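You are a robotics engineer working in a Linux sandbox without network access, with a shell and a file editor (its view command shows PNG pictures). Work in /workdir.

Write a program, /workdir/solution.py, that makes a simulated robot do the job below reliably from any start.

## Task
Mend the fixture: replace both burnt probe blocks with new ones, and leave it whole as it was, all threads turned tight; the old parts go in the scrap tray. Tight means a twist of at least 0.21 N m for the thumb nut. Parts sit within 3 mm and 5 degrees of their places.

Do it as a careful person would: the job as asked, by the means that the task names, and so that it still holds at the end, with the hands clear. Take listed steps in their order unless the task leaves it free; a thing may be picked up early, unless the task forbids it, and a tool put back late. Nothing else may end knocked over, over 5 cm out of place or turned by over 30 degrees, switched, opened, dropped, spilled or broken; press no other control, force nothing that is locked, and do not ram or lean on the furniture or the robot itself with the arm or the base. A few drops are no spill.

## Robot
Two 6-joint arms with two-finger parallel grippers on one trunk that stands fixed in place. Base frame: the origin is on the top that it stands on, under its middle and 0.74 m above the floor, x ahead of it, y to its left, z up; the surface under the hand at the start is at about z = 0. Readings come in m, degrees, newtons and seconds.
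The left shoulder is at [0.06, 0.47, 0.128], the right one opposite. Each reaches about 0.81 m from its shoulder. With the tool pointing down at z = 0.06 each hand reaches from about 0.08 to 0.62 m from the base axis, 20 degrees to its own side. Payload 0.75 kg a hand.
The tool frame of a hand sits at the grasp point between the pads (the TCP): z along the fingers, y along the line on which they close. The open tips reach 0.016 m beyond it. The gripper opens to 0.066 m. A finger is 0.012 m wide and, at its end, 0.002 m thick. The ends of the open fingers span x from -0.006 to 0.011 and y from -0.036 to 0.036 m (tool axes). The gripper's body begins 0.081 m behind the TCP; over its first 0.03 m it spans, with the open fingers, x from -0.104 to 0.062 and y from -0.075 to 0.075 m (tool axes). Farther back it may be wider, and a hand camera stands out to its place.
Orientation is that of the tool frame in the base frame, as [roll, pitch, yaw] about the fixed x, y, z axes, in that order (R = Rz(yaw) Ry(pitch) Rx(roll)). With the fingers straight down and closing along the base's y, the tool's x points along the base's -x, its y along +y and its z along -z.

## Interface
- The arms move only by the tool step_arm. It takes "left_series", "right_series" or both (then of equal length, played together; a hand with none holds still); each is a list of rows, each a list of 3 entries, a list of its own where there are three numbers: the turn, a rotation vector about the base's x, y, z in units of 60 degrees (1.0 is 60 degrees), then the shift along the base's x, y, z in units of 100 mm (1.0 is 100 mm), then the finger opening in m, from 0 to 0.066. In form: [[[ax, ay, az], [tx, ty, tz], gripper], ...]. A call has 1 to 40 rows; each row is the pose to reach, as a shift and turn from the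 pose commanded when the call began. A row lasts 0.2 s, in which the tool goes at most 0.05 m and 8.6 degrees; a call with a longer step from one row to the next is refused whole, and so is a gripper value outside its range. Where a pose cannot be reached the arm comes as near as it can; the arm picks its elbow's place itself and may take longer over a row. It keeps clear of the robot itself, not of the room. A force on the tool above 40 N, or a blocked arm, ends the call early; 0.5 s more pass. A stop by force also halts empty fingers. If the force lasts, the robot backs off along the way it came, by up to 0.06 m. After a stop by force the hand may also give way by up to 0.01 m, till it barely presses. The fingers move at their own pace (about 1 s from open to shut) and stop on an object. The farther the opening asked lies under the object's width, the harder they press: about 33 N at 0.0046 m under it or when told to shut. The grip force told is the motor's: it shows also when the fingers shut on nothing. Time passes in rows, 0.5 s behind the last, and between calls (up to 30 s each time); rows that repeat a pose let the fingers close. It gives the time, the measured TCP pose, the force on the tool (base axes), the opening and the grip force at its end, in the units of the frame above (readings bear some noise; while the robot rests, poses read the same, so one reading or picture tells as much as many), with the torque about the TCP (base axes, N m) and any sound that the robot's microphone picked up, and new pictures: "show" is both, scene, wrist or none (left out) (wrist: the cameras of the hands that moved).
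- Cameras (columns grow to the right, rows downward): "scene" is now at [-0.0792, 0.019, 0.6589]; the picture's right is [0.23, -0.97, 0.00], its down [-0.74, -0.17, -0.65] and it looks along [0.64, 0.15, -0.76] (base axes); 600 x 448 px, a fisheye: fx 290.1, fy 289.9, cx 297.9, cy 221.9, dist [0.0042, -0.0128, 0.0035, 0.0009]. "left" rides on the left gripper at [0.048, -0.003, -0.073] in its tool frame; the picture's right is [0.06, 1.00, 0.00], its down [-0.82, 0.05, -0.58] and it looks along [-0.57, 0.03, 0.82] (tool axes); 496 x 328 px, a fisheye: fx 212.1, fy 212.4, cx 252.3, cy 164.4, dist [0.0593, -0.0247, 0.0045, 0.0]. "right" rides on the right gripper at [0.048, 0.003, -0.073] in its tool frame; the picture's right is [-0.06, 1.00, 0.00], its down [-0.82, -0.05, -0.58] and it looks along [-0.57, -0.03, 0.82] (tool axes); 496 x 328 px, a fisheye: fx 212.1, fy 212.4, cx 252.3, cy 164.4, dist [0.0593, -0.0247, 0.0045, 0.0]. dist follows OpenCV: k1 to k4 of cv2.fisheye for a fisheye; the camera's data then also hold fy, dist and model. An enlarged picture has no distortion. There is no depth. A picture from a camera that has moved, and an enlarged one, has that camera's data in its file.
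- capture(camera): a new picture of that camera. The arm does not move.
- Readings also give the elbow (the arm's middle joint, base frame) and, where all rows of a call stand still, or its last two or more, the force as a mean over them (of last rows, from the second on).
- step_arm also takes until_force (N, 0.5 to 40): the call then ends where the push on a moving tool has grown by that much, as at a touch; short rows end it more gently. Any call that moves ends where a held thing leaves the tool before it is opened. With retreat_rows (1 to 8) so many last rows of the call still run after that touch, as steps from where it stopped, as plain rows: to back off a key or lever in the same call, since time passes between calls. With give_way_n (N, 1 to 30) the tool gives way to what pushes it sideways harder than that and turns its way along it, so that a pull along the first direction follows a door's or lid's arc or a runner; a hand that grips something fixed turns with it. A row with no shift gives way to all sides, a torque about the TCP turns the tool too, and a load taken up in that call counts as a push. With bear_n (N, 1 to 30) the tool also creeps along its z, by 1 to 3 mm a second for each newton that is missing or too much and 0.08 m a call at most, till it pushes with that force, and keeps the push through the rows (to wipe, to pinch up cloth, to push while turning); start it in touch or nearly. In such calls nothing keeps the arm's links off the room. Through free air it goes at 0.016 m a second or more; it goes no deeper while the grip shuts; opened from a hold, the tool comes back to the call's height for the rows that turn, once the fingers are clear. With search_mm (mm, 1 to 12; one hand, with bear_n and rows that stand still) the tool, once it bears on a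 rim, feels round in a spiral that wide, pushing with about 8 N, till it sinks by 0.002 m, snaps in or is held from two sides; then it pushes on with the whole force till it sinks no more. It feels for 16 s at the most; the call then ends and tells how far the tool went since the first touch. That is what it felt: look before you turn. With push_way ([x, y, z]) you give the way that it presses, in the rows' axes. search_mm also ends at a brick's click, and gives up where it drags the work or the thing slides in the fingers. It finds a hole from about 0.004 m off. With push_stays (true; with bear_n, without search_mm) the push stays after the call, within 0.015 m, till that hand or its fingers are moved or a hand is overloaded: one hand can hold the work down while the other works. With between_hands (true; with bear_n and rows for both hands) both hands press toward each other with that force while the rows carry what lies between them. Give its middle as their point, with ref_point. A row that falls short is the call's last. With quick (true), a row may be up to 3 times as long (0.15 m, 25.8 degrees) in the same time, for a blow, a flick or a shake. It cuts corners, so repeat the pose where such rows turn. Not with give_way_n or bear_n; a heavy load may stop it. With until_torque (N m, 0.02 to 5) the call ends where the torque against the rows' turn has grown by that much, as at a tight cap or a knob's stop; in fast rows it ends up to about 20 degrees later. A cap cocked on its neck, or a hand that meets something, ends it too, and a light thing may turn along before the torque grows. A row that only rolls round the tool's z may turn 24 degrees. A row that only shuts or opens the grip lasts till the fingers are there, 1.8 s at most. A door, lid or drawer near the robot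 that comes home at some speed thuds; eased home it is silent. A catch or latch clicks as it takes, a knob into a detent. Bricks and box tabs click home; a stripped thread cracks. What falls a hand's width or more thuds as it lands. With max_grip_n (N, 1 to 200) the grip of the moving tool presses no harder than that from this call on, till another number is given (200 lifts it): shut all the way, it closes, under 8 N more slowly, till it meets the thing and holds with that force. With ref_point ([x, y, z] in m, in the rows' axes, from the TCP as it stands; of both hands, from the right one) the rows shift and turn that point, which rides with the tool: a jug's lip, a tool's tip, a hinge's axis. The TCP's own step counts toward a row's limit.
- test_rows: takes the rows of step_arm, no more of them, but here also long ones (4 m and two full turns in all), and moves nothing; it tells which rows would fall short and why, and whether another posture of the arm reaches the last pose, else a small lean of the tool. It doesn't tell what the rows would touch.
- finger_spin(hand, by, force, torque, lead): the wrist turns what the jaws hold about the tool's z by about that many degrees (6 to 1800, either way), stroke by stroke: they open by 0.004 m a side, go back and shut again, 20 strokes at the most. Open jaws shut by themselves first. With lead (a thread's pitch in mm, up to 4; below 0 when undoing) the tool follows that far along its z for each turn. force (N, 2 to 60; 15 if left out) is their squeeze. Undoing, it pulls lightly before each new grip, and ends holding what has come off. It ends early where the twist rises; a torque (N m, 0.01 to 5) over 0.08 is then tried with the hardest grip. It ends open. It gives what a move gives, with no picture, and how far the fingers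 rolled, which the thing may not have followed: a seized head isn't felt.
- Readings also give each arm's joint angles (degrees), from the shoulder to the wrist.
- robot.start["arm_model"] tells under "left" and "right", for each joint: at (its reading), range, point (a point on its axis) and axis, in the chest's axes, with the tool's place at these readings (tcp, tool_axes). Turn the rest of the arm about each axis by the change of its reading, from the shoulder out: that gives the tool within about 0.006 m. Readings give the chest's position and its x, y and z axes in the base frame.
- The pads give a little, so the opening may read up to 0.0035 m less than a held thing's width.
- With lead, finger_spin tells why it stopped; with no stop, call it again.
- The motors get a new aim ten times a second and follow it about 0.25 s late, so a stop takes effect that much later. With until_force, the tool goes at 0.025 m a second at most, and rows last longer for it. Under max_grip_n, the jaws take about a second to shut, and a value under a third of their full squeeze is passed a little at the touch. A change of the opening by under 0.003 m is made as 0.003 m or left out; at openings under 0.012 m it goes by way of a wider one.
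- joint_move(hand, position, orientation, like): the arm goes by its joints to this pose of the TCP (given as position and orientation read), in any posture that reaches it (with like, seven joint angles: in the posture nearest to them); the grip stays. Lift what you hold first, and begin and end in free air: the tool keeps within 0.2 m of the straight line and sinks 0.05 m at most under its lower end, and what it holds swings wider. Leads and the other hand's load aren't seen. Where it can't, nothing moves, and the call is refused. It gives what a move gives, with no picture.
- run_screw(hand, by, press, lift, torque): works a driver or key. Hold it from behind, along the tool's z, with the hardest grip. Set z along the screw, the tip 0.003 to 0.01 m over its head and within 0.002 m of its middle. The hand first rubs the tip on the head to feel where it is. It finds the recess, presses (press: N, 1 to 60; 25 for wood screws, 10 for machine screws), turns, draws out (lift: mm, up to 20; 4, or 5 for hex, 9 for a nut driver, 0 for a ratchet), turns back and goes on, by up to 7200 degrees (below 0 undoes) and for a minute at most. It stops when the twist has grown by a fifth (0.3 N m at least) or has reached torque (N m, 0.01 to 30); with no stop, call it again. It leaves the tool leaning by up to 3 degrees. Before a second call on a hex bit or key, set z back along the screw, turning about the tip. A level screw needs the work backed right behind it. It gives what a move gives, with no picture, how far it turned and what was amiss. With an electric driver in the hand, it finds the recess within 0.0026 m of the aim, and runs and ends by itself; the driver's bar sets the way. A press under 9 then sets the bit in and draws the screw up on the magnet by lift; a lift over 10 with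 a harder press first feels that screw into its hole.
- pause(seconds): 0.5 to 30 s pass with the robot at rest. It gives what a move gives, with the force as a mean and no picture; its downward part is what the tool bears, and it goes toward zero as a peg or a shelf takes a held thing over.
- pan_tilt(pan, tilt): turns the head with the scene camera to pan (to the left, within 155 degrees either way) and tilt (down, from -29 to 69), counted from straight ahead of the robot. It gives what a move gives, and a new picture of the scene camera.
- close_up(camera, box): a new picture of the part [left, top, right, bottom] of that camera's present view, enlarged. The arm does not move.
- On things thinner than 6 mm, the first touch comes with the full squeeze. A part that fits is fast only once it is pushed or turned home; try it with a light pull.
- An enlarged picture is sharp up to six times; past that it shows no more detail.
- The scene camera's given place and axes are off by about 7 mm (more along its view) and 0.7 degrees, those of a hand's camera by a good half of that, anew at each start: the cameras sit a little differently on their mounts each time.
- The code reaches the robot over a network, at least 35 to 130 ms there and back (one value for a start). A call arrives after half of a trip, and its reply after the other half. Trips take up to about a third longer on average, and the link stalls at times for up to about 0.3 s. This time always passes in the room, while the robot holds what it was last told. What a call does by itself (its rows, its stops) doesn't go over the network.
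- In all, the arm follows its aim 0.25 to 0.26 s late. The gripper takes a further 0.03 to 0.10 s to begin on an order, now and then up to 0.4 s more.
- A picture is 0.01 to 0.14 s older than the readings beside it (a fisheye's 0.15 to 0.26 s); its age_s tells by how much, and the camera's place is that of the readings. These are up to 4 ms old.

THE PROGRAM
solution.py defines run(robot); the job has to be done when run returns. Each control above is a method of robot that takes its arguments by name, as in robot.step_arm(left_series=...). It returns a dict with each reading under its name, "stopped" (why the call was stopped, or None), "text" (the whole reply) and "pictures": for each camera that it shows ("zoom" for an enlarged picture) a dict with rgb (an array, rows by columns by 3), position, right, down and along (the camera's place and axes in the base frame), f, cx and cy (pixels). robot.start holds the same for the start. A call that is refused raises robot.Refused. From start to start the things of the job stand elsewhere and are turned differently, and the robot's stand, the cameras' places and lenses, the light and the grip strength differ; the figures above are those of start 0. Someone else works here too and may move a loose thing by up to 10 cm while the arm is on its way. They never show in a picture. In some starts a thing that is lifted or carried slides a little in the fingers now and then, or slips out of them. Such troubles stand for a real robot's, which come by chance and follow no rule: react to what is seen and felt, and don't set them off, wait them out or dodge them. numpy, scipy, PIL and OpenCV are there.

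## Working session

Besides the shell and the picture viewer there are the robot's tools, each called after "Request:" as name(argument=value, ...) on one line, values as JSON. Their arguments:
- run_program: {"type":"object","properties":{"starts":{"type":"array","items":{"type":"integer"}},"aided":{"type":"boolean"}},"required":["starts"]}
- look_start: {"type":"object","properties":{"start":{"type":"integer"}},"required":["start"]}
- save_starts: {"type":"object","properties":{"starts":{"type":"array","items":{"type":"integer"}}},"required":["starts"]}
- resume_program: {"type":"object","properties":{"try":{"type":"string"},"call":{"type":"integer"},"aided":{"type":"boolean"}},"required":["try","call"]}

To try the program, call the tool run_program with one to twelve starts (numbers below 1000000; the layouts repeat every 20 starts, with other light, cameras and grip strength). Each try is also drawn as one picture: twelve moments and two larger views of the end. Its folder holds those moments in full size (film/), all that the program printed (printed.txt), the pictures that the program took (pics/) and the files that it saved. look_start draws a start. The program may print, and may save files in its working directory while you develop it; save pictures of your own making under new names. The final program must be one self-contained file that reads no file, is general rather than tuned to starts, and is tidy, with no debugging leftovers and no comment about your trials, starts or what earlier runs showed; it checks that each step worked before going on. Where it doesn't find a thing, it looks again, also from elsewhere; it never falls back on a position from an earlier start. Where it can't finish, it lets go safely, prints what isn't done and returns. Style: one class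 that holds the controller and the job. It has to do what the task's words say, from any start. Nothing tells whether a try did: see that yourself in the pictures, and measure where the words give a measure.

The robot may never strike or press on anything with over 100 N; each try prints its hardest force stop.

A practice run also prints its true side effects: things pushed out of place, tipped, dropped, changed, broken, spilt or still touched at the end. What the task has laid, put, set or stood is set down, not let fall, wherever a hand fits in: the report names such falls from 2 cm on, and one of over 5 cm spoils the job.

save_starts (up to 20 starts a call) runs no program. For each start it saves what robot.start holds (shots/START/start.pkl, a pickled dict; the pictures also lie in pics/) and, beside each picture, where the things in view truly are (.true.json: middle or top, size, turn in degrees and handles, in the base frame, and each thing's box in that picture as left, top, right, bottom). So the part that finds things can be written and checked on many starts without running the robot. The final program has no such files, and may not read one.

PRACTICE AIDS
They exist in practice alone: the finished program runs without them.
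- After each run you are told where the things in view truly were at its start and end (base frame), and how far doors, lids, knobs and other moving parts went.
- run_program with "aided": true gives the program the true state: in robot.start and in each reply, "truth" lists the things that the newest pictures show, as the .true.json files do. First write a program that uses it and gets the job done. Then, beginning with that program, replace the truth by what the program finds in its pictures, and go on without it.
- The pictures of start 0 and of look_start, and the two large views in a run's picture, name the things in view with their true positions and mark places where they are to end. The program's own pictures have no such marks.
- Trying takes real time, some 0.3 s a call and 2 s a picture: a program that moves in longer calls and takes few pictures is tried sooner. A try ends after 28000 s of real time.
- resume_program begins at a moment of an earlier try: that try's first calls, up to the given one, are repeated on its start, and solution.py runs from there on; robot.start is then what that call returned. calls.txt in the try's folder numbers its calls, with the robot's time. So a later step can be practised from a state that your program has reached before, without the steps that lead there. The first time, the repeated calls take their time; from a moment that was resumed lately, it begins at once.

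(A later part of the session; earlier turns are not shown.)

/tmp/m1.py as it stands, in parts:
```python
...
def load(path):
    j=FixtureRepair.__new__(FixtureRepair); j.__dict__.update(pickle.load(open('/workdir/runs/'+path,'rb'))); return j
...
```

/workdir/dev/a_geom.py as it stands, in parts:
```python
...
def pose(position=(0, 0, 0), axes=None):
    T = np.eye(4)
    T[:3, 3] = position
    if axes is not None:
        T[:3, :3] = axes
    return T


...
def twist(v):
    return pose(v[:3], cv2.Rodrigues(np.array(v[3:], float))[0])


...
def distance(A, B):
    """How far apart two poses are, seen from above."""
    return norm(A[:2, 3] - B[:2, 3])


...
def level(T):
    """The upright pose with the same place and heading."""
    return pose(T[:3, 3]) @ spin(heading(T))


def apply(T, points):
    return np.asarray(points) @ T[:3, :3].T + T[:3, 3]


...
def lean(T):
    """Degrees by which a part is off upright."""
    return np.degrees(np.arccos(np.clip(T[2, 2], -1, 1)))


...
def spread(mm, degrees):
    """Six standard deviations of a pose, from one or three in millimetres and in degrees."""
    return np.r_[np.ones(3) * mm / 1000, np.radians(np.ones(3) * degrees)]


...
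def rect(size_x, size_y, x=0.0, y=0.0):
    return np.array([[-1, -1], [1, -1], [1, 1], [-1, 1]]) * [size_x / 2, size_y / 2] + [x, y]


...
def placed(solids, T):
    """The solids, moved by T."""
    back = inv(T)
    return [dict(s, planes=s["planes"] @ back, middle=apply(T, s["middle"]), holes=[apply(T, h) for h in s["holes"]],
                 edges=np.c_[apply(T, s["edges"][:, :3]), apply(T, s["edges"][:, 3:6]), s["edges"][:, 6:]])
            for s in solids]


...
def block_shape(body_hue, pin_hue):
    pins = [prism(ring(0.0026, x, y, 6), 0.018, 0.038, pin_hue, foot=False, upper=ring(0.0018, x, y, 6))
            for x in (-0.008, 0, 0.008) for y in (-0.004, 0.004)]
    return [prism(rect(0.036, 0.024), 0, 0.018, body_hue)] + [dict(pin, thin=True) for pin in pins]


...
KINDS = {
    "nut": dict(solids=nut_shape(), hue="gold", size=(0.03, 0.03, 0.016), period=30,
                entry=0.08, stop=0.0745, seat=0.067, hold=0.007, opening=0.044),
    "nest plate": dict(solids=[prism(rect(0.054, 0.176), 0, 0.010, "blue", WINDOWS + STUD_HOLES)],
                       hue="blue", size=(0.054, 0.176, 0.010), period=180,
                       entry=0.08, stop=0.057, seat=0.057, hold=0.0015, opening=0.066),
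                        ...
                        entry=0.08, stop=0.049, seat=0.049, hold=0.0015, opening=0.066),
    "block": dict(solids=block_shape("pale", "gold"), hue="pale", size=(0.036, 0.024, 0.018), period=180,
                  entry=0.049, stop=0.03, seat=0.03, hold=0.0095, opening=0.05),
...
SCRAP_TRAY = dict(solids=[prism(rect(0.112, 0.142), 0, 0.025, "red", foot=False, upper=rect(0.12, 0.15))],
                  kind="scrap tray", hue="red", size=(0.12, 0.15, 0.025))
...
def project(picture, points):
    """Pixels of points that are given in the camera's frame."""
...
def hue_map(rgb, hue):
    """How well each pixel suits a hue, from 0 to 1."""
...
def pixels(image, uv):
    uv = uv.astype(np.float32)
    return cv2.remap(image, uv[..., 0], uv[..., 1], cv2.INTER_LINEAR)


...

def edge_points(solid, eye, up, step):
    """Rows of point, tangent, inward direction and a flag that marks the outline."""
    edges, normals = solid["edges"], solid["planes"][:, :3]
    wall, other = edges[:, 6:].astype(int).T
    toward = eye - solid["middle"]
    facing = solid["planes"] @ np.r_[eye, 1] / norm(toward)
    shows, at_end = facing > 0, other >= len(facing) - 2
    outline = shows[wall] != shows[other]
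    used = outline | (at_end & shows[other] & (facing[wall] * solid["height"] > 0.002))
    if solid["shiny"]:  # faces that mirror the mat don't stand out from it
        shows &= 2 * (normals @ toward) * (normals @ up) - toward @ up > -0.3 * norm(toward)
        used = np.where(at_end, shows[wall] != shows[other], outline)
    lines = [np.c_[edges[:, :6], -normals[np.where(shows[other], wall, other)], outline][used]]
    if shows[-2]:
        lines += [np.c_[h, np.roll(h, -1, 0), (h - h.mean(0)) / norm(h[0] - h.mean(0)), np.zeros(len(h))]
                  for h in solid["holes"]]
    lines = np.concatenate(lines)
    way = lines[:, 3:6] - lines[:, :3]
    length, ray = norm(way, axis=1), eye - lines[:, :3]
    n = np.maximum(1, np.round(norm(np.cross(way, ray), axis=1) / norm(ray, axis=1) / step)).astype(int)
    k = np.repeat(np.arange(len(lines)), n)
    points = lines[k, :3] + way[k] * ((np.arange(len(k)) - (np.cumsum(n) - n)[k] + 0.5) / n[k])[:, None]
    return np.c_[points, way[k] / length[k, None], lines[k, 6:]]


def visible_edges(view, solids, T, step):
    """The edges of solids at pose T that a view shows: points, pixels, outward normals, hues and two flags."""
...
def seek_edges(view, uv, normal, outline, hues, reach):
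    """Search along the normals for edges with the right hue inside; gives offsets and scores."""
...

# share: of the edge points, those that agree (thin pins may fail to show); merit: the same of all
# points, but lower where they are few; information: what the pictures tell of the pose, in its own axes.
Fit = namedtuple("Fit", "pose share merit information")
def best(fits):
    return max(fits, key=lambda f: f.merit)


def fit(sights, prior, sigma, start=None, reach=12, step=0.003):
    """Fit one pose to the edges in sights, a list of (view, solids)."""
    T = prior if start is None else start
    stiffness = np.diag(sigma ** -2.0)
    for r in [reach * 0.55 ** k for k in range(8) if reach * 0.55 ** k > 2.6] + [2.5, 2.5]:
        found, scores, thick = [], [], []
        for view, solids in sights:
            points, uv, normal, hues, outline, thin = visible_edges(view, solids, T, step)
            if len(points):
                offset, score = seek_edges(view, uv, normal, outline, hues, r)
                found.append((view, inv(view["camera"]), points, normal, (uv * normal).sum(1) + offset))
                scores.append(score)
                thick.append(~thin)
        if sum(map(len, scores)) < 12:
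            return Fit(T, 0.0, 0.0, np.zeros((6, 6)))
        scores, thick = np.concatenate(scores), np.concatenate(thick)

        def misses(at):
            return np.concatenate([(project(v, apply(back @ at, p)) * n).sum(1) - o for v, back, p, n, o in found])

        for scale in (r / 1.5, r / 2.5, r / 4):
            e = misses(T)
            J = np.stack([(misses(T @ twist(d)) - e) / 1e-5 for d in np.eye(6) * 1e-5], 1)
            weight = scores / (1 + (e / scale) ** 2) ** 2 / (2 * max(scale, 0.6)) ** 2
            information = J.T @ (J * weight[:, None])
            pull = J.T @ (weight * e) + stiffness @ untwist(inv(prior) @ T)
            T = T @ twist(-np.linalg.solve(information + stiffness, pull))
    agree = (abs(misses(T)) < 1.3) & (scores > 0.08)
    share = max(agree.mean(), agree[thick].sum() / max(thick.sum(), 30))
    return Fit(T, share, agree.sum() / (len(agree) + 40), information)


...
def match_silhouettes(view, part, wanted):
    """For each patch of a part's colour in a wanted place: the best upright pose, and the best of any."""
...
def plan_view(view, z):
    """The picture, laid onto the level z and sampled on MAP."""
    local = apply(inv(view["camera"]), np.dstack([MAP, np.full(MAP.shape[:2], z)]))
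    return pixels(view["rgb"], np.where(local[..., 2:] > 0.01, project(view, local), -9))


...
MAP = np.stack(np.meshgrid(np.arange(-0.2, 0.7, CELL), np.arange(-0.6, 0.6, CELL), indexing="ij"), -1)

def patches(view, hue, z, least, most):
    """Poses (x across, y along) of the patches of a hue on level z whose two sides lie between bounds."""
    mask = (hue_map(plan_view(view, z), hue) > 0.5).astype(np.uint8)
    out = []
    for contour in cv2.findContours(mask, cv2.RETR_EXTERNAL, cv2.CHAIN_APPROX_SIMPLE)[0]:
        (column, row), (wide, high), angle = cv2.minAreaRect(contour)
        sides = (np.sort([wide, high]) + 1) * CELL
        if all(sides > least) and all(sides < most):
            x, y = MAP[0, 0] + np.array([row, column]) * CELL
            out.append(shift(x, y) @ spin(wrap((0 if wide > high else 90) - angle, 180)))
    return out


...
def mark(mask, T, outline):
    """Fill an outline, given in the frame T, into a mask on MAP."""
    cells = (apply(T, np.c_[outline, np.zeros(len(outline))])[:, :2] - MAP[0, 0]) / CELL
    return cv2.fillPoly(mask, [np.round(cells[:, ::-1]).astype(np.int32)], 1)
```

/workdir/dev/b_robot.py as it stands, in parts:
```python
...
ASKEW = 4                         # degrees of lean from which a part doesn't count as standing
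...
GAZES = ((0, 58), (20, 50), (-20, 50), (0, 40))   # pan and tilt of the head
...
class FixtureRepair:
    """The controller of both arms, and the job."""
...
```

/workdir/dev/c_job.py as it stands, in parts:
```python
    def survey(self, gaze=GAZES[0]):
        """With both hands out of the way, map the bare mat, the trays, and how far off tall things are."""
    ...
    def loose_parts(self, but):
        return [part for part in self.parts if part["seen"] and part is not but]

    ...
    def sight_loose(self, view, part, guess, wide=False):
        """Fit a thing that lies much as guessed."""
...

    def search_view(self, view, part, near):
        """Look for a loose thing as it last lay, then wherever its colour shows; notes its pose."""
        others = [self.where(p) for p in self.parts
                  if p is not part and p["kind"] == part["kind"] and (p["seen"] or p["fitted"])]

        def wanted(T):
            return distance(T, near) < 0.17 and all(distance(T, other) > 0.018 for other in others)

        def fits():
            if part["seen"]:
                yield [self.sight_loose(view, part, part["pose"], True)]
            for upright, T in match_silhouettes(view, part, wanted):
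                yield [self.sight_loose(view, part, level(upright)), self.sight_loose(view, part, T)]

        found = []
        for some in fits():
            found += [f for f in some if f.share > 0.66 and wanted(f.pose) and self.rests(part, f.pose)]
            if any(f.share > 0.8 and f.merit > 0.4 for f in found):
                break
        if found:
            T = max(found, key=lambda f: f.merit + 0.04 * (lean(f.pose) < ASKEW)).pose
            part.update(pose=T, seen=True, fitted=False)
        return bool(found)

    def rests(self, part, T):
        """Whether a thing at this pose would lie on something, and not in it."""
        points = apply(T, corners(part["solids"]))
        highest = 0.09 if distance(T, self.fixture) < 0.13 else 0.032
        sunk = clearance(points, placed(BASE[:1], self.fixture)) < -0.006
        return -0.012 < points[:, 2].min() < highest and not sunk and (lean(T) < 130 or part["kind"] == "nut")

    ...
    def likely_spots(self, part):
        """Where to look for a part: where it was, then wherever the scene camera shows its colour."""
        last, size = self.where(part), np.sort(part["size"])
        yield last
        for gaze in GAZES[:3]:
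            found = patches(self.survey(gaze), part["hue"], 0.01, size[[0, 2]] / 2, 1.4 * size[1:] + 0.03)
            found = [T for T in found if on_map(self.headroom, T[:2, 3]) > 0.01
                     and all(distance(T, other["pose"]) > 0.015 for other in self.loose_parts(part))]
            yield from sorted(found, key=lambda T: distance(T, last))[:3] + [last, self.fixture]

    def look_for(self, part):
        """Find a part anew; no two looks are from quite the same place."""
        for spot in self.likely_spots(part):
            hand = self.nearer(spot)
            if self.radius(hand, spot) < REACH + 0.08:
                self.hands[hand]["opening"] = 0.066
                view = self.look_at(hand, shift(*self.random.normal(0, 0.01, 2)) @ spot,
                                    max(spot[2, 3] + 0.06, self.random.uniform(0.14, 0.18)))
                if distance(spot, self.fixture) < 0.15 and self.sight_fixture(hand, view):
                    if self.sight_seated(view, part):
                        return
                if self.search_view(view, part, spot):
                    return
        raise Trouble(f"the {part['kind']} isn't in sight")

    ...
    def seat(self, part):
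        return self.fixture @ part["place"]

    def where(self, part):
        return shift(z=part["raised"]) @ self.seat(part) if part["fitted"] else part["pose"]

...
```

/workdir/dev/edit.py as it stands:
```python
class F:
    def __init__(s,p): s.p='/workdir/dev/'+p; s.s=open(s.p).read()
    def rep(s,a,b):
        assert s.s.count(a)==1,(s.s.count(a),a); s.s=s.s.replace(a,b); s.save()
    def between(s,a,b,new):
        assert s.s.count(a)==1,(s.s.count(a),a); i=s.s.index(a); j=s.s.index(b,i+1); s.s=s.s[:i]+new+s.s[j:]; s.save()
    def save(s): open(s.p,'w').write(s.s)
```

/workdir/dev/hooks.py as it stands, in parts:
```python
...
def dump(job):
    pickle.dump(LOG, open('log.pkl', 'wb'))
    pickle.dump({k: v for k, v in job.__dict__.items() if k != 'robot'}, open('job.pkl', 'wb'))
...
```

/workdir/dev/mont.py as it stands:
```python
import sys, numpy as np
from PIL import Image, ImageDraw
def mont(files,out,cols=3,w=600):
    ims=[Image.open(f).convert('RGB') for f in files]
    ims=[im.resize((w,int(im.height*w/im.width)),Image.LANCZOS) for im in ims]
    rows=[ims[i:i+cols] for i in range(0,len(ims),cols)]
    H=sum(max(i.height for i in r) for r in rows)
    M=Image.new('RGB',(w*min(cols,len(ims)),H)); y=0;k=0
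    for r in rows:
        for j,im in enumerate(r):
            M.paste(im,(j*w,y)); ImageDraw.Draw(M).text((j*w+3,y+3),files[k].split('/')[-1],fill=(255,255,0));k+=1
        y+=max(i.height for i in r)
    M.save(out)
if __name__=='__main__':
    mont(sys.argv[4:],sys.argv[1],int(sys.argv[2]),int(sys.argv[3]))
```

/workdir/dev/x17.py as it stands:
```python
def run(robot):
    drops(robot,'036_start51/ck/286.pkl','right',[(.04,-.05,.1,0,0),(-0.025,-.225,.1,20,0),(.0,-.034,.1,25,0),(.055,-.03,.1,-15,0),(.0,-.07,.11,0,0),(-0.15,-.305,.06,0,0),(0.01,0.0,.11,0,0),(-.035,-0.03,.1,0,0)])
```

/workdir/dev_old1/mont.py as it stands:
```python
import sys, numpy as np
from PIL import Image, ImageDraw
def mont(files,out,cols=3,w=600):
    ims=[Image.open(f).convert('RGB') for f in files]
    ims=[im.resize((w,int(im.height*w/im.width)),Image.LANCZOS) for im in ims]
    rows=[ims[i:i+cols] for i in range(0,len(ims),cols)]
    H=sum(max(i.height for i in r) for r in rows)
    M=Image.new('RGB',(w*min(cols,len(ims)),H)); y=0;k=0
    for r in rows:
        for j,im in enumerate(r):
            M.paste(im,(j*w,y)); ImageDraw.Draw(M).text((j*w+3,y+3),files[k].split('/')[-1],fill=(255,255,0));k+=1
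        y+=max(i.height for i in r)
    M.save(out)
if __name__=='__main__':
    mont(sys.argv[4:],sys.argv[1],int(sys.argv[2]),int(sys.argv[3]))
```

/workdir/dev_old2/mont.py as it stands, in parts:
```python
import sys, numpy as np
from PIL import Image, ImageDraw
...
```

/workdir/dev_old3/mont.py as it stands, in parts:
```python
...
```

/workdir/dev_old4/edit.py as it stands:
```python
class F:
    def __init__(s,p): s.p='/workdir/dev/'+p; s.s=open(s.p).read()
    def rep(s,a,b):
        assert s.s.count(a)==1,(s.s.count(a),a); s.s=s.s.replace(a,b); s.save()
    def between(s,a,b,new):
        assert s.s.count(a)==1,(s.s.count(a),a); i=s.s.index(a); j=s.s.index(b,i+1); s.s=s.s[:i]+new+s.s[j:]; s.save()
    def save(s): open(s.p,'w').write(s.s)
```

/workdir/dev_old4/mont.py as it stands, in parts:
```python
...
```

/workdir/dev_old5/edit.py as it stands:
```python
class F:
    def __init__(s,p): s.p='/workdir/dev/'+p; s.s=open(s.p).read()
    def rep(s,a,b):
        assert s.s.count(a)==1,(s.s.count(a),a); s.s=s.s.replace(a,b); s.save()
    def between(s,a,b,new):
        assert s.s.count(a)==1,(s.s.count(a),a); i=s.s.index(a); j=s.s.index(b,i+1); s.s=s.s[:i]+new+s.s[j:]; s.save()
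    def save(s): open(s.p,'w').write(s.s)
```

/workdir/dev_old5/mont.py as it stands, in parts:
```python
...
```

```bash
cd /workdir/runs/038_start51/fits; python3 /workdir/dev/mont.py /tmp/a.png 3 520 025_0.jpg 042_0.jpg 059_0.jpg 123_0.jpg 138_0.jpg 155_0.jpg 157_0.jpg 190_0.jpg 012_0.jpg
```

```text
(no output)
```

View /tmp/a.png

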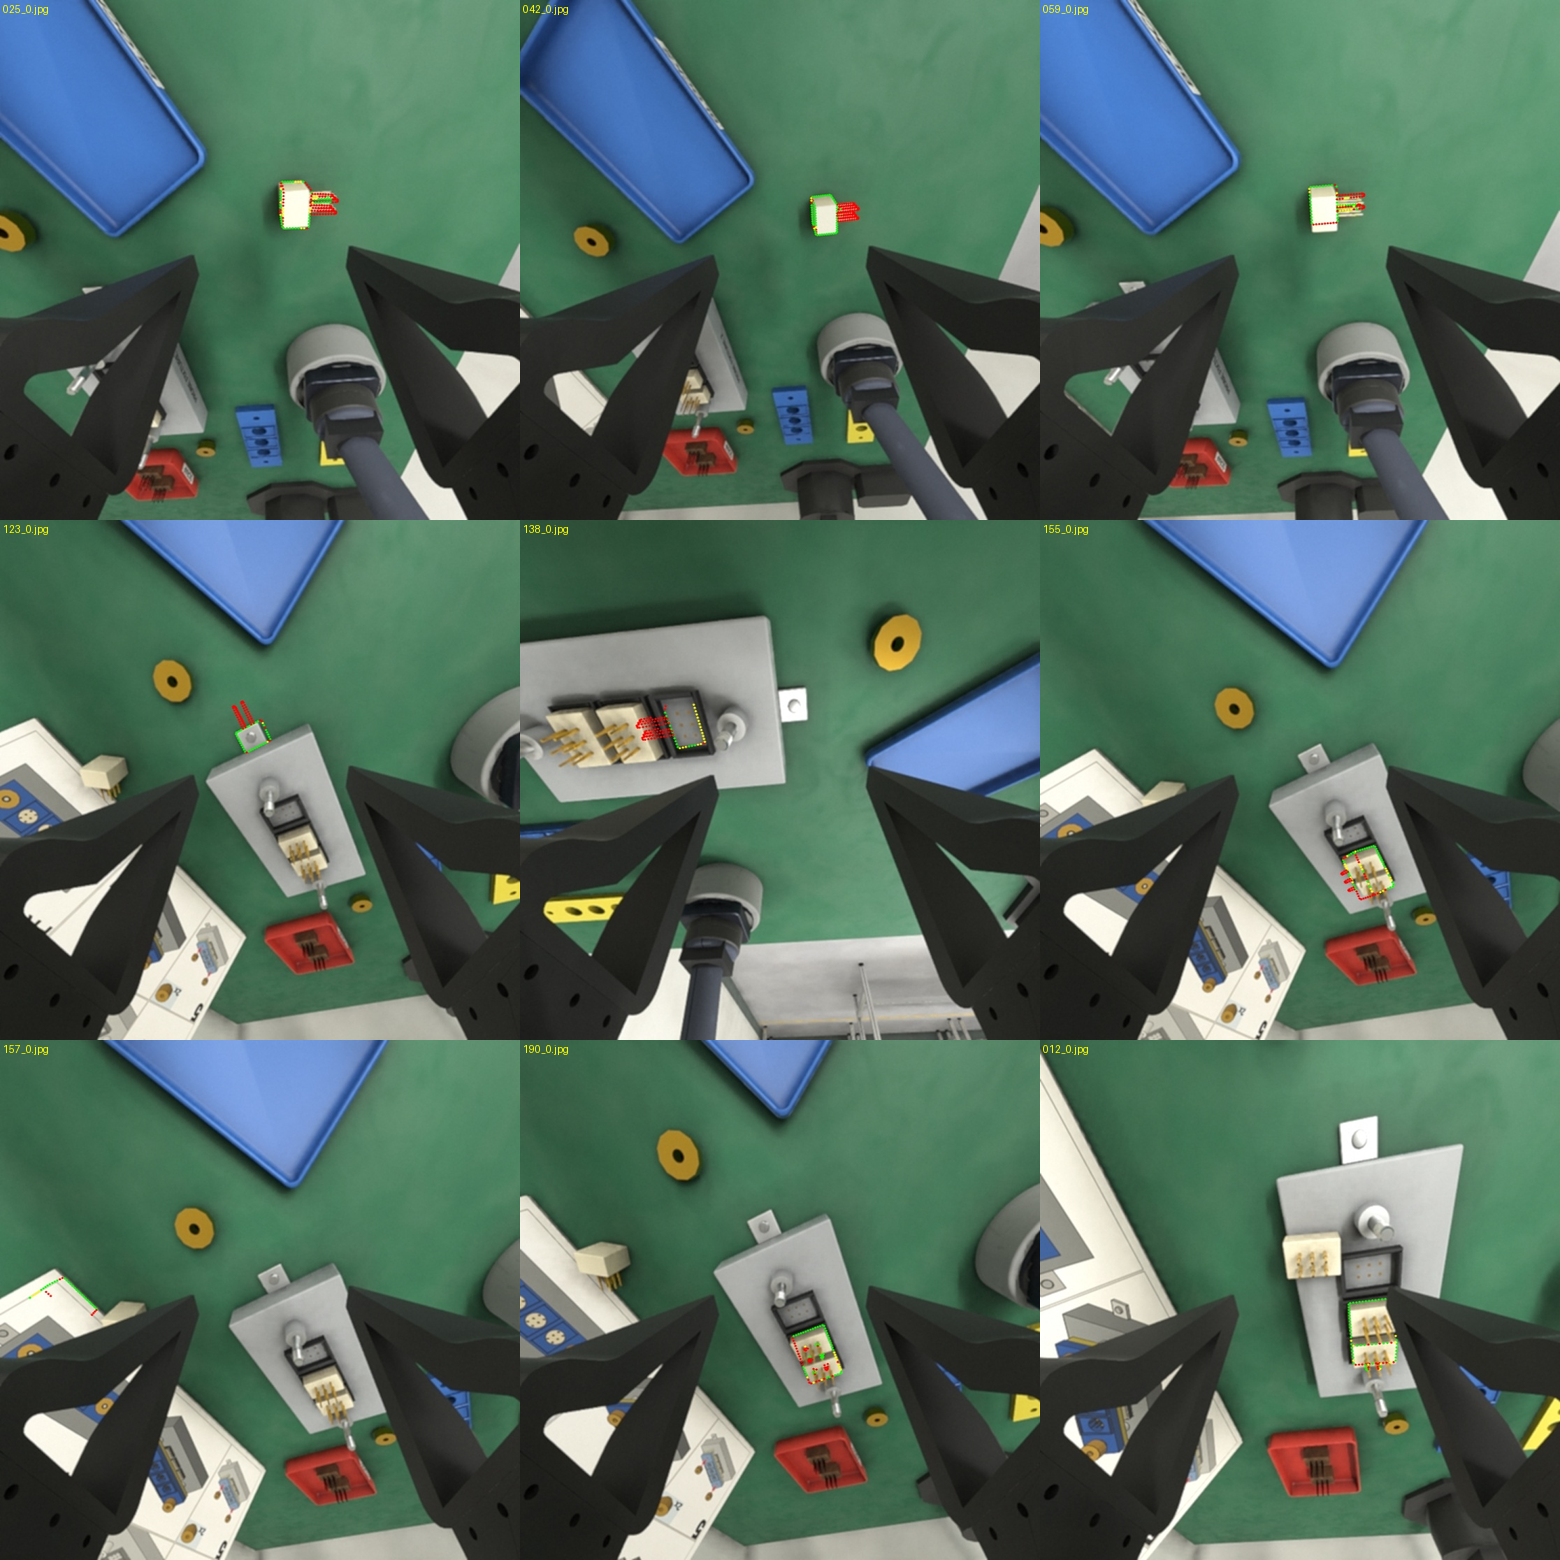

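```bash
cd /workdir
cat /tmp/t8.py; ls runs/*/views/*.pkl | wc -l; ls runs/*/views/*.pkl | sed 's/.*_//' | sort | uniq -c
```

```text
import sys,pickle,glob,time; sys.path.insert(0,'/workdir')
from solution import *
fs=[f for g in sys.argv[2:] for f in sorted(glob.glob(g))]
for f in fs:
    view,part,near,d=pickle.load(open(f,'rb'))
    j=FixtureRepair.__new__(FixtureRepair); j.__dict__.update(d)
    for p in j.parts: p['solids']=KINDS[p['kind']]['solids']
    j.scrap_tray['solids']=SCRAP_TRAY['solids']
    me=j.scrap_tray if 'place' not in part else [p for p in j.parts if p['kind']==part['kind'] and np.allclose(p['place'],part['place'])][-1]
    old=me['pose']
    if sys.argv[1]=='fresh': me['seen']=False
    t=time.time(); r=j.search_view(view,me,near); t=time.time()-t
    F=j.sight_loose(view,me,me['pose'])
    print(f.split('/')[-3][4:],f.split('/')[-1][:-4],r,(me['pose'][:3,3]*1000).round(),'lean',round(lean(me['pose'])),f'sh {F.share:.2f} m {F.merit:.2f} t {t:.1f}')
662
    103 block.pkl
    235 burnt.pkl
     52 guide.pkl
     32 nest .pkl
     96 nut.pkl
    144 scrap.pkl
```

```bash
cd /workdir; mkdir -p /tmp/old; cp dev/a_geom.py dev/b_robot.py dev/c_job.py /tmp/old/; cat > /tmp/t9.py <<'EOF'
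"""t9.py SRC OUT mode globs: offline search on recorded views"""
import sys,pickle,glob,time,os
os.environ['OMP_NUM_THREADS']='1'; os.environ['OPENBLAS_NUM_THREADS']='1'
exec(''.join(open(sys.argv[1]+'/'+f).read() for f in ('a_geom.py','b_robot.py','c_job.py')))
cv2.setNumThreads(1)
from multiprocessing import Pool
def one(f):
    view,part,near,d=pickle.load(open(f,'rb'))
    j=FixtureRepair.__new__(FixtureRepair); j.__dict__.update(d)
    for p in j.parts:
        if p['solids'][0]['hue']: p['solids']=KINDS[p['kind']]['solids']
    j.scrap_tray['solids']=SCRAP_TRAY['solids']
    j.headroom=np.ones(MAP.shape[:2])
    me=j.scrap_tray if 'place' not in part else [p for p in j.parts if p['kind']==part['kind'] and np.allclose(p['place'],part['place'])][-1]
    if sys.argv[3]=='fresh': me['seen']=False
    t=time.time(); r=j.search_view(view,me,near); t=time.time()-t
    if not r: return f,(False,None,0,0,t)
    F=j.sight_loose(view,me,me['pose'])
    return f,(r,me['pose'],F.share,F.merit,t)
if __name__=='__main__':
    fs=[f for g in sys.argv[4:] for f in sorted(glob.glob(g))]
    R=dict(Pool(2).map(one,fs,1)); pickle.dump(R,open(sys.argv[2],'wb'))
EOF
cat > /tmp/cmp.py <<'EOF'
import sys,pickle,numpy as np
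A,B=[pickle.load(open(f,'rb')) for f in sys.argv[1:3]]
def s(r): return 'none' if not r[0] else f"{(r[1][:3,3]*1000).round()} lean {np.degrees(np.arccos(np.clip(r[1][2,2],-1,1))):.0f} sh {r[2]:.2f} m {r[3]:.2f}"
lim=float(sys.argv[3]) if len(sys.argv)>3 else 0
for f in B:
    a,b=A[f],B[f]
    if a[0]!=b[0] or not b[0] or np.linalg.norm(a[1][:3,3]-b[1][:3,3])>.004 or abs(a[1][2,2]-b[1][2,2])>.05 or b[3]<lim: print(f[-33:-4].split('/views')[0][-11:],f.split('/')[-1][:-4],'|',s(a),'|',s(b))
for k in ('block','burnt','nut','guide','nest ','scrap'):
    m=[b[3] for f,b in B.items() if f.endswith(k+'.pkl') and b[0]]
    if m: print(k,len(m),np.percentile(m,[0,5,25,50]).round(2),'time',np.round(np.percentile([b[4] for f,b in B.items() if f.endswith(k+'.pkl')],[50,100]),1))
EOF
time python3 /tmp/t9.py /tmp/old /tmp/A.pkl asis 'runs/03[01678]*/views/*.pkl'; python3 /tmp/cmp.py /tmp/A.pkl /tmp/A.pkl .42
```

```text
030_start38 228_burnt | [409. 188.   0.] lean 0 sh 0.76 m 0.37 | [409. 188.   0.] lean 0 sh 0.76 m 0.37
030_start38 281_burnt | [411. 131.   2.] lean 0 sh 0.77 m 0.36 | [411. 131.   2.] lean 0 sh 0.77 m 0.36
030_start38 370_block | [ 286. -423.   16.] lean 105 sh 0.89 m 0.42 | [ 286. -423.   16.] lean 105 sh 0.89 m 0.42
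030_start38 385_block | [ 286. -423.   15.] lean 105 sh 0.90 m 0.40 | [ 286. -423.   15.] lean 105 sh 0.90 m 0.40
030_start38 400_block | [ 286. -423.   15.] lean 105 sh 0.90 m 0.42 | [ 286. -423.   15.] lean 105 sh 0.90 m 0.42
030_start38 416_block | [ 286. -423.   15.] lean 105 sh 0.90 m 0.42 | [ 286. -423.   15.] lean 105 sh 0.90 m 0.42
030_start40 267_burnt | [261. 145.   2.] lean 0 sh 0.78 m 0.40 | [261. 145.   2.] lean 0 sh 0.78 m 0.40
031_start27 238_burnt | [260. 196.   0.] lean 0 sh 0.75 m 0.36 | [260. 196.   0.] lean 0 sh 0.75 m 0.36
031_start39 262_scrap | none | none
031_start49 545_nut | none | none
031_start49 550_nut | none | none
036_start54 227_burnt | [400. 195.   1.] lean 0 sh 0.76 m 0.39 | [400. 195.   1.] lean 0 sh 0.76 m 0.39
036_start54 281_burnt | [403. 139.   3.] lean 0 sh 0.74 m 0.37 | [403. 139.   3.] lean 0 sh 0.74 m 0.37
036_start57 230_burnt | [303. 240.   0.] lean 0 sh 0.73 m 0.34 | [303. 240.   0.] lean 0 sh 0.73 m 0.34
036_start62 241_burnt | [ 222. -262.   -0.] lean 0 sh 0.69 m 0.39 | [ 222. -262.   -0.] lean 0 sh 0.69 m 0.39
037_start51 303_block | [ 159. -223.    3.] lean 0 sh 0.80 m 0.36 | [ 159. -223.    3.] lean 0 sh 0.80 m 0.36
038_start51 349_block | none | none
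038_start51 356_block | [  54. -186.   19.] lean 90 sh 0.72 m 0.30 | [  54. -186.   19.] lean 90 sh 0.72 m 0.30
038_start51 364_block | [  54. -184.   18.] lean 91 sh 0.61 m 0.34 | [  54. -184.   18.] lean 91 sh 0.61 m 0.34
038_start51 477_block | [ 225. -100.   21.] lean 105 sh 0.88 m 0.25 | [ 225. -100.   21.] lean 105 sh 0.88 m 0.25
038_start51 484_block | [235. -94.  18.] lean 92 sh 0.69 m 0.20 | [235. -94.  18.] lean 92 sh 0.69 m 0.20
038_start51 497_block | [215. -30.  86.] lean 111 sh 0.74 m 0.41 | [215. -30.  86.] lean 111 sh 0.74 m 0.41
038_start51 503_block | none | none
038_start51 509_block | [219. -19.  91.] lean 32 sh 0.68 m 0.40 | [219. -19.  91.] lean 32 sh 0.68 m 0.40
038_start51 515_block | none | none
block 98 [0.2  0.39 0.52 0.64] time [1.4 9.3]
burnt 88 [0.34 0.38 0.51 0.56] time [0.1 3. ]
nut 82 [0.55 0.61 0.62 0.62] time [0.  0.7]
guide 35 [0.83 0.85 0.88 0.88] time [0.  0.8]
nest  31 [0.76 0.86 0.87 0.88] time [0.  0.7]
scrap 111 [0.58 0.64 0.7  0.73] time [0.  2.8]
real	2m22.527s
user	4m35.530s
sys	0m2.970s
```

```bash
cd /workdir/dev; python3 - <<'EOF'
from edit import F
f=F('a_geom.py')
f.rep('block_shape("pale", "gold")','block_shape("pale", "brass")')
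f.rep('''def patches(view, hue, z, least, most):
    """Poses (x across, y along) of the patches of a hue on level z whose two sides lie between bounds."""
    mask = (hue_map(plan_view(view, z), hue) > 0.5).astype(np.uint8)
''','''def patches(view, hue, z, least, most, where=True):
    """Poses (x across, y along) of the patches of a hue on level z whose two sides lie between bounds."""
    mask = np.uint8(where & (hue_map(plan_view(view, z), hue) > 0.5))
''')
f.rep('''def edge_points(''','''def in_front(view, solids):
    """Solids that cover the same part of a view, but lie before all else."""
    eye = pose(view["camera"][:3, 3])
    return placed(solids, eye @ np.diag([0.1, 0.1, 0.1, 1]) @ inv(eye))


def edge_points(''')
f=F('c_job.py')
f.between('''    def search_view(''','''    def rests(''','''    def search_view(self, view, part, near):
        """Look for a loose thing as it last lay, then wherever its colour shows; notes its pose."""
        twins = [p for p in self.parts if p is not part and p["kind"] == part["kind"] and (p["seen"] or p["fitted"])]
        known = [solid for p in twins if p["fitted"] for solid in placed(p["solids"], self.seat(p))]
        view = dict(view, screens=view["screens"] + in_front(view, known))

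        def wanted(T):
            return distance(T, near) < 0.17 and all(distance(T, self.where(twin)) > 0.018 for twin in twins)

        def fits():
            if part["seen"]:
                yield [self.sight_loose(view, part, part["pose"], True)]
            for upright, T in match_silhouettes(view, part, wanted):
                yield [self.sight_loose(view, part, level(upright)), self.sight_loose(view, part, T)]

        found = []
        for some in fits():
            found += [f for f in some
                      if f.share > 0.66 and f.merit > 0.3 and wanted(f.pose) and self.rests(part, f.pose)]
            if any(f.share > 0.8 and f.merit > 0.45 for f in found):
                break
        if found:
            T = max(found, key=lambda f: f.merit + 0.04 * (lean(f.pose) < ASKEW)).pose
            part.update(pose=T, seen=True, fitted=False)
        return bool(found)

''')
f.between('''        yield last
''','''    def look_for(''','''        yield last
        aside = mark(np.uint8(self.headroom < 0.006), self.fixture, rect(0.13, 0.25)) == 0
        for gaze in GAZES[:3]:
            found = patches(self.survey(gaze), part["hue"], 0.01, size[[0, 2]] / 2, 1.4 * size[1:] + 0.03, aside)
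            found = [T for T in found if all(distance(T, other["pose"]) > 0.015 for other in self.loose_parts(part))]
            yield from sorted(found, key=lambda T: distance(T, last))[:3] + [self.fixture, last]

''')
EOF
cd ..; time python3 /tmp/t9.py dev /tmp/B.pkl asis 'runs/03[01678]*/views/*.pkl'; python3 /tmp/cmp.py /tmp/A.pkl /tmp/B.pkl
```

```text
030_start38 349_block | [ 274. -417.   24.] lean 121 sh 0.90 m 0.50 | [ 284. -415.    4.] lean 0 sh 1.00 m 0.42
030_start38 370_block | [ 286. -423.   16.] lean 105 sh 0.89 m 0.42 | [ 284. -414.    4.] lean 0 sh 1.00 m 0.54
030_start38 385_block | [ 286. -423.   15.] lean 105 sh 0.90 m 0.40 | [ 284. -414.    4.] lean 0 sh 1.00 m 0.53
030_start38 400_block | [ 286. -423.   15.] lean 105 sh 0.90 m 0.42 | [ 283. -414.    4.] lean 0 sh 1.00 m 0.52
030_start38 416_block | [ 286. -423.   15.] lean 105 sh 0.90 m 0.42 | [ 284. -414.    4.] lean 0 sh 1.00 m 0.56
030_start38 432_block | [ 286. -423.   15.] lean 106 sh 0.93 m 0.42 | [ 284. -414.    4.] lean 0 sh 1.00 m 0.54
031_start39 262_scrap | none | none
031_start49 545_nut | none | none
031_start49 550_nut | none | none
037_start51 303_block | [ 159. -223.    3.] lean 0 sh 0.80 m 0.36 | [ 161. -227.   11.] lean 0 sh 0.72 m 0.32
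038_start51 349_block | none | none
038_start51 356_block | [  54. -186.   19.] lean 90 sh 0.72 m 0.30 | none
038_start51 477_block | [ 225. -100.   21.] lean 105 sh 0.88 m 0.25 | none
038_start51 484_block | [235. -94.  18.] lean 92 sh 0.69 m 0.20 | none
038_start51 497_block | [215. -30.  86.] lean 111 sh 0.74 m 0.41 | none
038_start51 503_block | none | none
038_start51 509_block | [219. -19.  91.] lean 32 sh 0.68 m 0.40 | none
038_start51 515_block | none | none
block 93 [0.32 0.43 0.54 0.61] time [ 1.7 14.3]
burnt 88 [0.34 0.38 0.51 0.56] time [0.1 3.3]
nut 82 [0.55 0.61 0.62 0.62] time [0.  0.6]
guide 35 [0.83 0.85 0.88 0.88] time [0.  0.6]
nest  31 [0.76 0.86 0.87 0.88] time [0.  0.6]
scrap 111 [0.58 0.64 0.7  0.73] time [0.  2.4]
real	2m57.987s
user	5m49.084s
sys	0m3.193s
```

```bash
cd /workdir; cat > /tmp/v1.py <<'EOF'
import sys,pickle
exec(''.join(open('/workdir/dev/'+f).read() for f in ('a_geom.py','b_robot.py','c_job.py')))
def job(f):
    view,part,near,d=pickle.load(open(f,'rb'))
    j=FixtureRepair.__new__(FixtureRepair); j.__dict__.update(d)
    for p in j.parts:
        if p['solids'][0]['hue']: p['solids']=KINDS[p['kind']]['solids']
    me=[p for p in j.parts if p['kind']==part['kind'] and np.allclose(p['place'],part['place'])][-1]
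    return j,view,me,near
def crop(view,solids,T,half=40,k=5,raw=False):
    c=project(view,apply(inv(view['camera'])@T,solids[0]['middle'])); x0,y0=(c-half).astype(int)
    im=cv2.warpAffine(view['rgb'],np.array([[k,0,-x0*k+(k-1)/2],[0,k,-y0*k+(k-1)/2]],float),(2*half*k,2*half*k),flags=cv2.INTER_CUBIC)
    if not raw:
        P,uv,n,hues,o,_=visible_edges(view,solids,T,.002)
        d,sc=seek_edges(view,uv,n,o,hues,2.5)
        for p,dd,s in zip(uv,d,sc):
            col=(0,255,0) if abs(dd)<.6 and s>.08 else (255,255,0) if abs(dd)<1.3 and s>.08 else (255,0,0)
            cv2.circle(im,tuple(int(v) for v in (p-[x0,y0])*k+(k-1)/2),2,col,-1)
    return im
if __name__=='__main__':
    rows=[]
    for n in (349,356,364):
        j,view,me,near=job(f'/workdir/runs/038_start51/views/{n}_block.pkl')
        T0=me['pose']; row=[crop(view,me['solids'],T0,raw=True)]
        F=j.sight_loose(view,me,T0,True); row.append(crop(view,me['solids'],F.pose)); print(n,F.share,F.merit,(F.pose[:3,3]*1000).round(),F.pose[:3,:3].round(2).tolist())
        r=np.random.default_rng(0)
        G=best(fit([(view,me['solids'])],F.pose@twist(r.normal(0,1,6)*spread(2,8)),spread(10,10),reach=8,step=.002) for _ in range(100))
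        row.append(crop(view,me['solids'],G.pose)); print('  ',G.share,G.merit,(G.pose[:3,3]*1000).round(),G.pose[:3,:3].round(2).tolist())
        rows.append(np.hstack(row))
    cv2.imwrite('/tmp/a.png',np.vstack(rows)[...,::-1])
EOF
python3 /tmp/v1.py
```

```text
349 0.6417910447761194 0.29411764705882354 [  53. -181.   17.] [[0.0, 0.07, -1.0], [0.0, 1.0, 0.07], [1.0, -0.0, 0.0]]
   0.9322033898305084 0.46368715083798884 [  53. -177.   16.] [[0.02, 0.02, -1.0], [-0.2, 0.98, 0.01], [0.98, 0.2, 0.02]]
356 0.8985507246376812 0.28761061946902655 [  54. -182.   18.] [[-0.01, 0.0, -1.0], [0.0, 1.0, 0.0], [1.0, -0.0, -0.01]]
   0.9 0.2982456140350877 [  53. -181.   14.] [[-0.02, -0.01, -1.0], [0.02, 1.0, -0.01], [1.0, -0.02, -0.02]]
364 0.7380952380952381 0.3918918918918919 [  54. -184.   18.] [[-0.0, -0.03, -1.0], [-0.19, 0.98, -0.02], [0.98, 0.19, -0.01]]
   1.0 0.4354066985645933 [  54. -180.   18.] [[-0.01, -0.01, -1.0], [-0.0, 1.0, -0.01], [1.0, 0.0, -0.01]]
```

View /tmp/a.png

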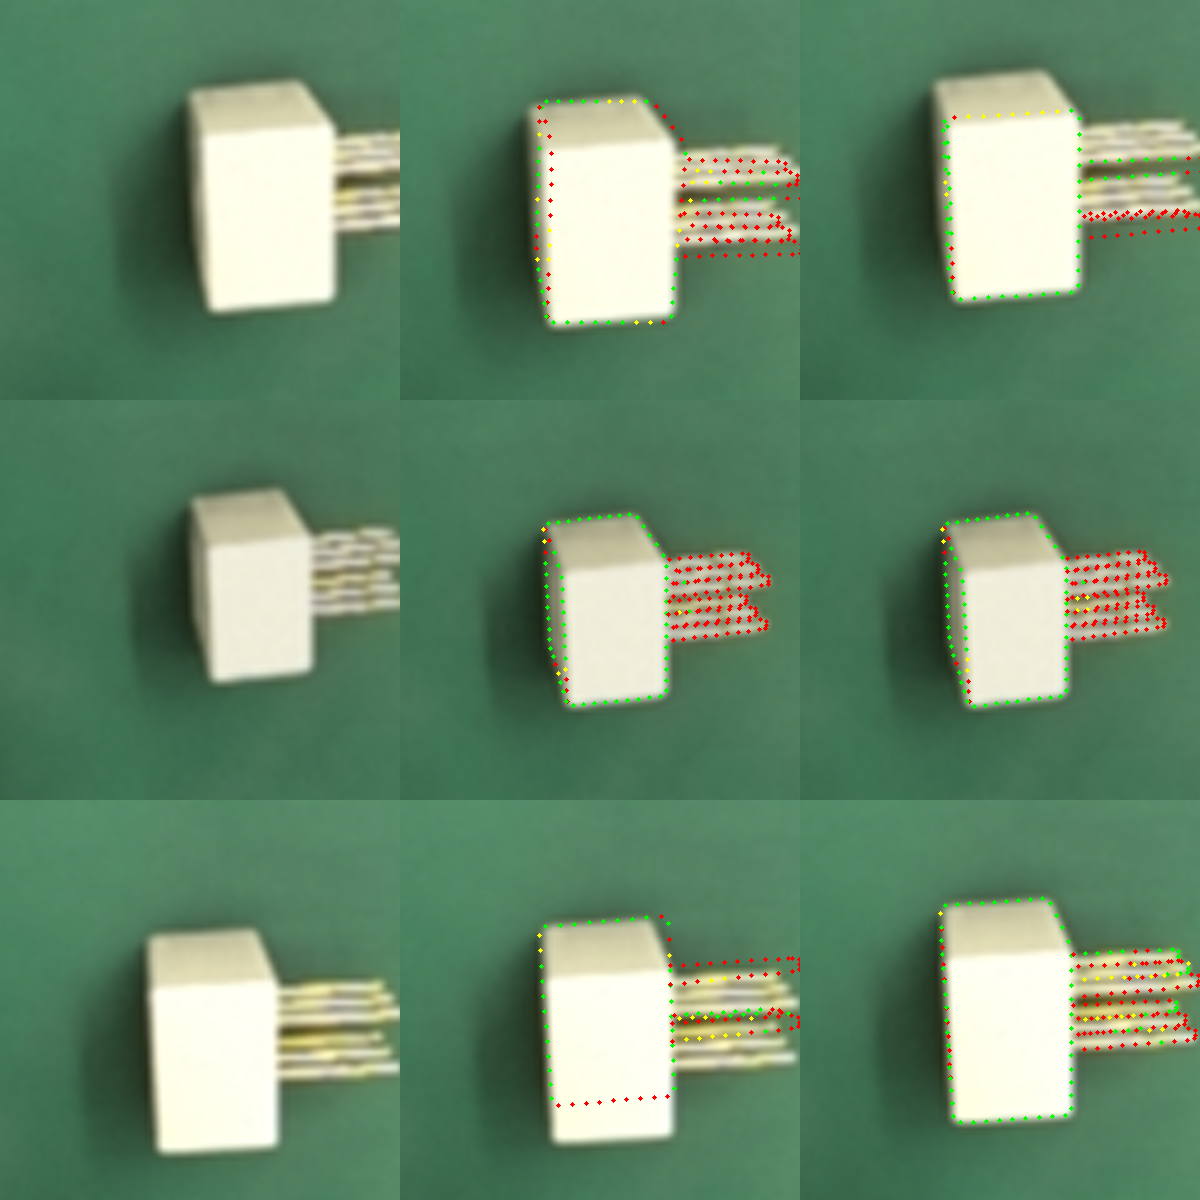

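```bash
cd /workdir/dev; python3 - <<'EOF'
from edit import F
f=F('a_geom.py')
f.rep('block_shape("pale", "brass")','block_shape("pale", "gold")')
f.rep('''        found, scores, thick = [], [], []
''','''        found, scores, thick, glare = [], [], [], []
''')
f.rep('''                thick.append(~thin)
''','''                thick.append(~thin)
                glare.append(thin * (hues == "gold") * hue_map(pixels(view["rgb"], uv[None])[0], "pale"))
''')
f.rep('''    return Fit(T, share, agree.sum() / (len(agree) + 40), information)''','''    return Fit(T, share, np.maximum(agree, 0.7 * np.concatenate(glare)).sum() / (len(agree) + 40), information)''')
f.rep('''# share: of the edge points, those that agree (thin pins may fail to show); merit: the same of all
# points, but lower where they are few; information: what the pictures tell of the pose, in its own axes.''','''# share: of the edge points, those that agree (thin pins may fail to show); merit: the same of all points,
# lower where they are few, and glaring pins count in part; information: how well the pose is known, in its own axes.''')
EOF
cd ..; python3 /tmp/v1.py; time python3 /tmp/t9.py dev /tmp/B.pkl asis 'runs/03[01678]*/views/*block.pkl'; python3 /tmp/cmp.py /tmp/A.pkl /tmp/B.pkl .5
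```

```text
349 0.6417910447761194 0.5016499 [  53. -181.   17.] [[0.0, 0.07, -1.0], [0.0, 1.0, 0.07], [1.0, -0.0, 0.0]]
   0.835820895522388 0.60411483 [  53. -180.   15.] [[0.0, -0.01, -1.0], [0.01, 1.0, -0.01], [1.0, -0.01, 0.0]]
356 0.8985507246376812 0.6356521 [  54. -182.   18.] [[-0.01, 0.0, -1.0], [0.0, 1.0, 0.0], [1.0, -0.0, -0.01]]
   0.9 0.640514 [  53. -181.   14.] [[-0.02, -0.01, -1.0], [0.02, 1.0, -0.01], [1.0, -0.02, -0.02]]
364 0.7380952380952381 0.4416306 [  54. -184.   18.] [[-0.0, -0.03, -1.0], [-0.19, 0.98, -0.02], [0.98, 0.19, -0.01]]
   1.0 0.63514626 [  54. -180.   17.] [[-0.01, -0.01, -1.0], [0.0, 1.0, -0.01], [1.0, -0.0, -0.01]]
030_start38 349_block | [ 274. -417.   24.] lean 121 sh 0.90 m 0.50 | [ 284. -415.    4.] lean 0 sh 1.00 m 0.66
030_start38 370_block | [ 286. -423.   16.] lean 105 sh 0.89 m 0.42 | [ 284. -414.    4.] lean 0 sh 1.00 m 0.71
030_start38 385_block | [ 286. -423.   15.] lean 105 sh 0.90 m 0.40 | [ 284. -414.    4.] lean 0 sh 1.00 m 0.71
030_start38 395_block | [ 274. -417.   23.] lean 120 sh 0.93 m 0.52 | [ 284. -416.    3.] lean 0 sh 1.00 m 0.67
030_start38 400_block | [ 286. -423.   15.] lean 105 sh 0.90 m 0.42 | [ 283. -414.    4.] lean 0 sh 1.00 m 0.71
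030_start38 410_block | [ 274. -417.   24.] lean 120 sh 0.88 m 0.49 | [ 284. -416.    4.] lean 0 sh 1.00 m 0.67
030_start38 416_block | [ 286. -423.   15.] lean 105 sh 0.90 m 0.42 | [ 284. -414.    4.] lean 0 sh 1.00 m 0.71
030_start38 426_block | [ 285. -414.    9.] lean 11 sh 0.98 m 0.45 | [ 284. -415.    5.] lean 0 sh 1.00 m 0.64
030_start38 432_block | [ 286. -423.   15.] lean 106 sh 0.93 m 0.42 | [ 284. -414.    4.] lean 0 sh 1.00 m 0.71
038_start51 349_block | none | none
038_start51 356_block | [  54. -186.   19.] lean 90 sh 0.72 m 0.30 | [  54. -182.   18.] lean 91 sh 0.90 m 0.64
038_start51 364_block | [  54. -184.   18.] lean 91 sh 0.61 m 0.34 | [  54. -184.   18.] lean 91 sh 0.61 m 0.38
038_start51 477_block | [ 225. -100.   21.] lean 105 sh 0.88 m 0.25 | none
038_start51 484_block | [235. -94.  18.] lean 92 sh 0.69 m 0.20 | [244. -18.  80.] lean 0 sh 0.46 m 0.48
038_start51 497_block | [215. -30.  86.] lean 111 sh 0.74 m 0.41 | none
038_start51 503_block | none | none
038_start51 509_block | [219. -19.  91.] lean 32 sh 0.68 m 0.40 | none
038_start51 515_block | none | [238. -12.  62.] lean 98 sh 0.78 m 0.57
block 96 [0.38 0.59 0.67 0.71] time [ 1.7 13.1]
real	2m2.610s
user	3m59.846s
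sys	0m1.025s
```

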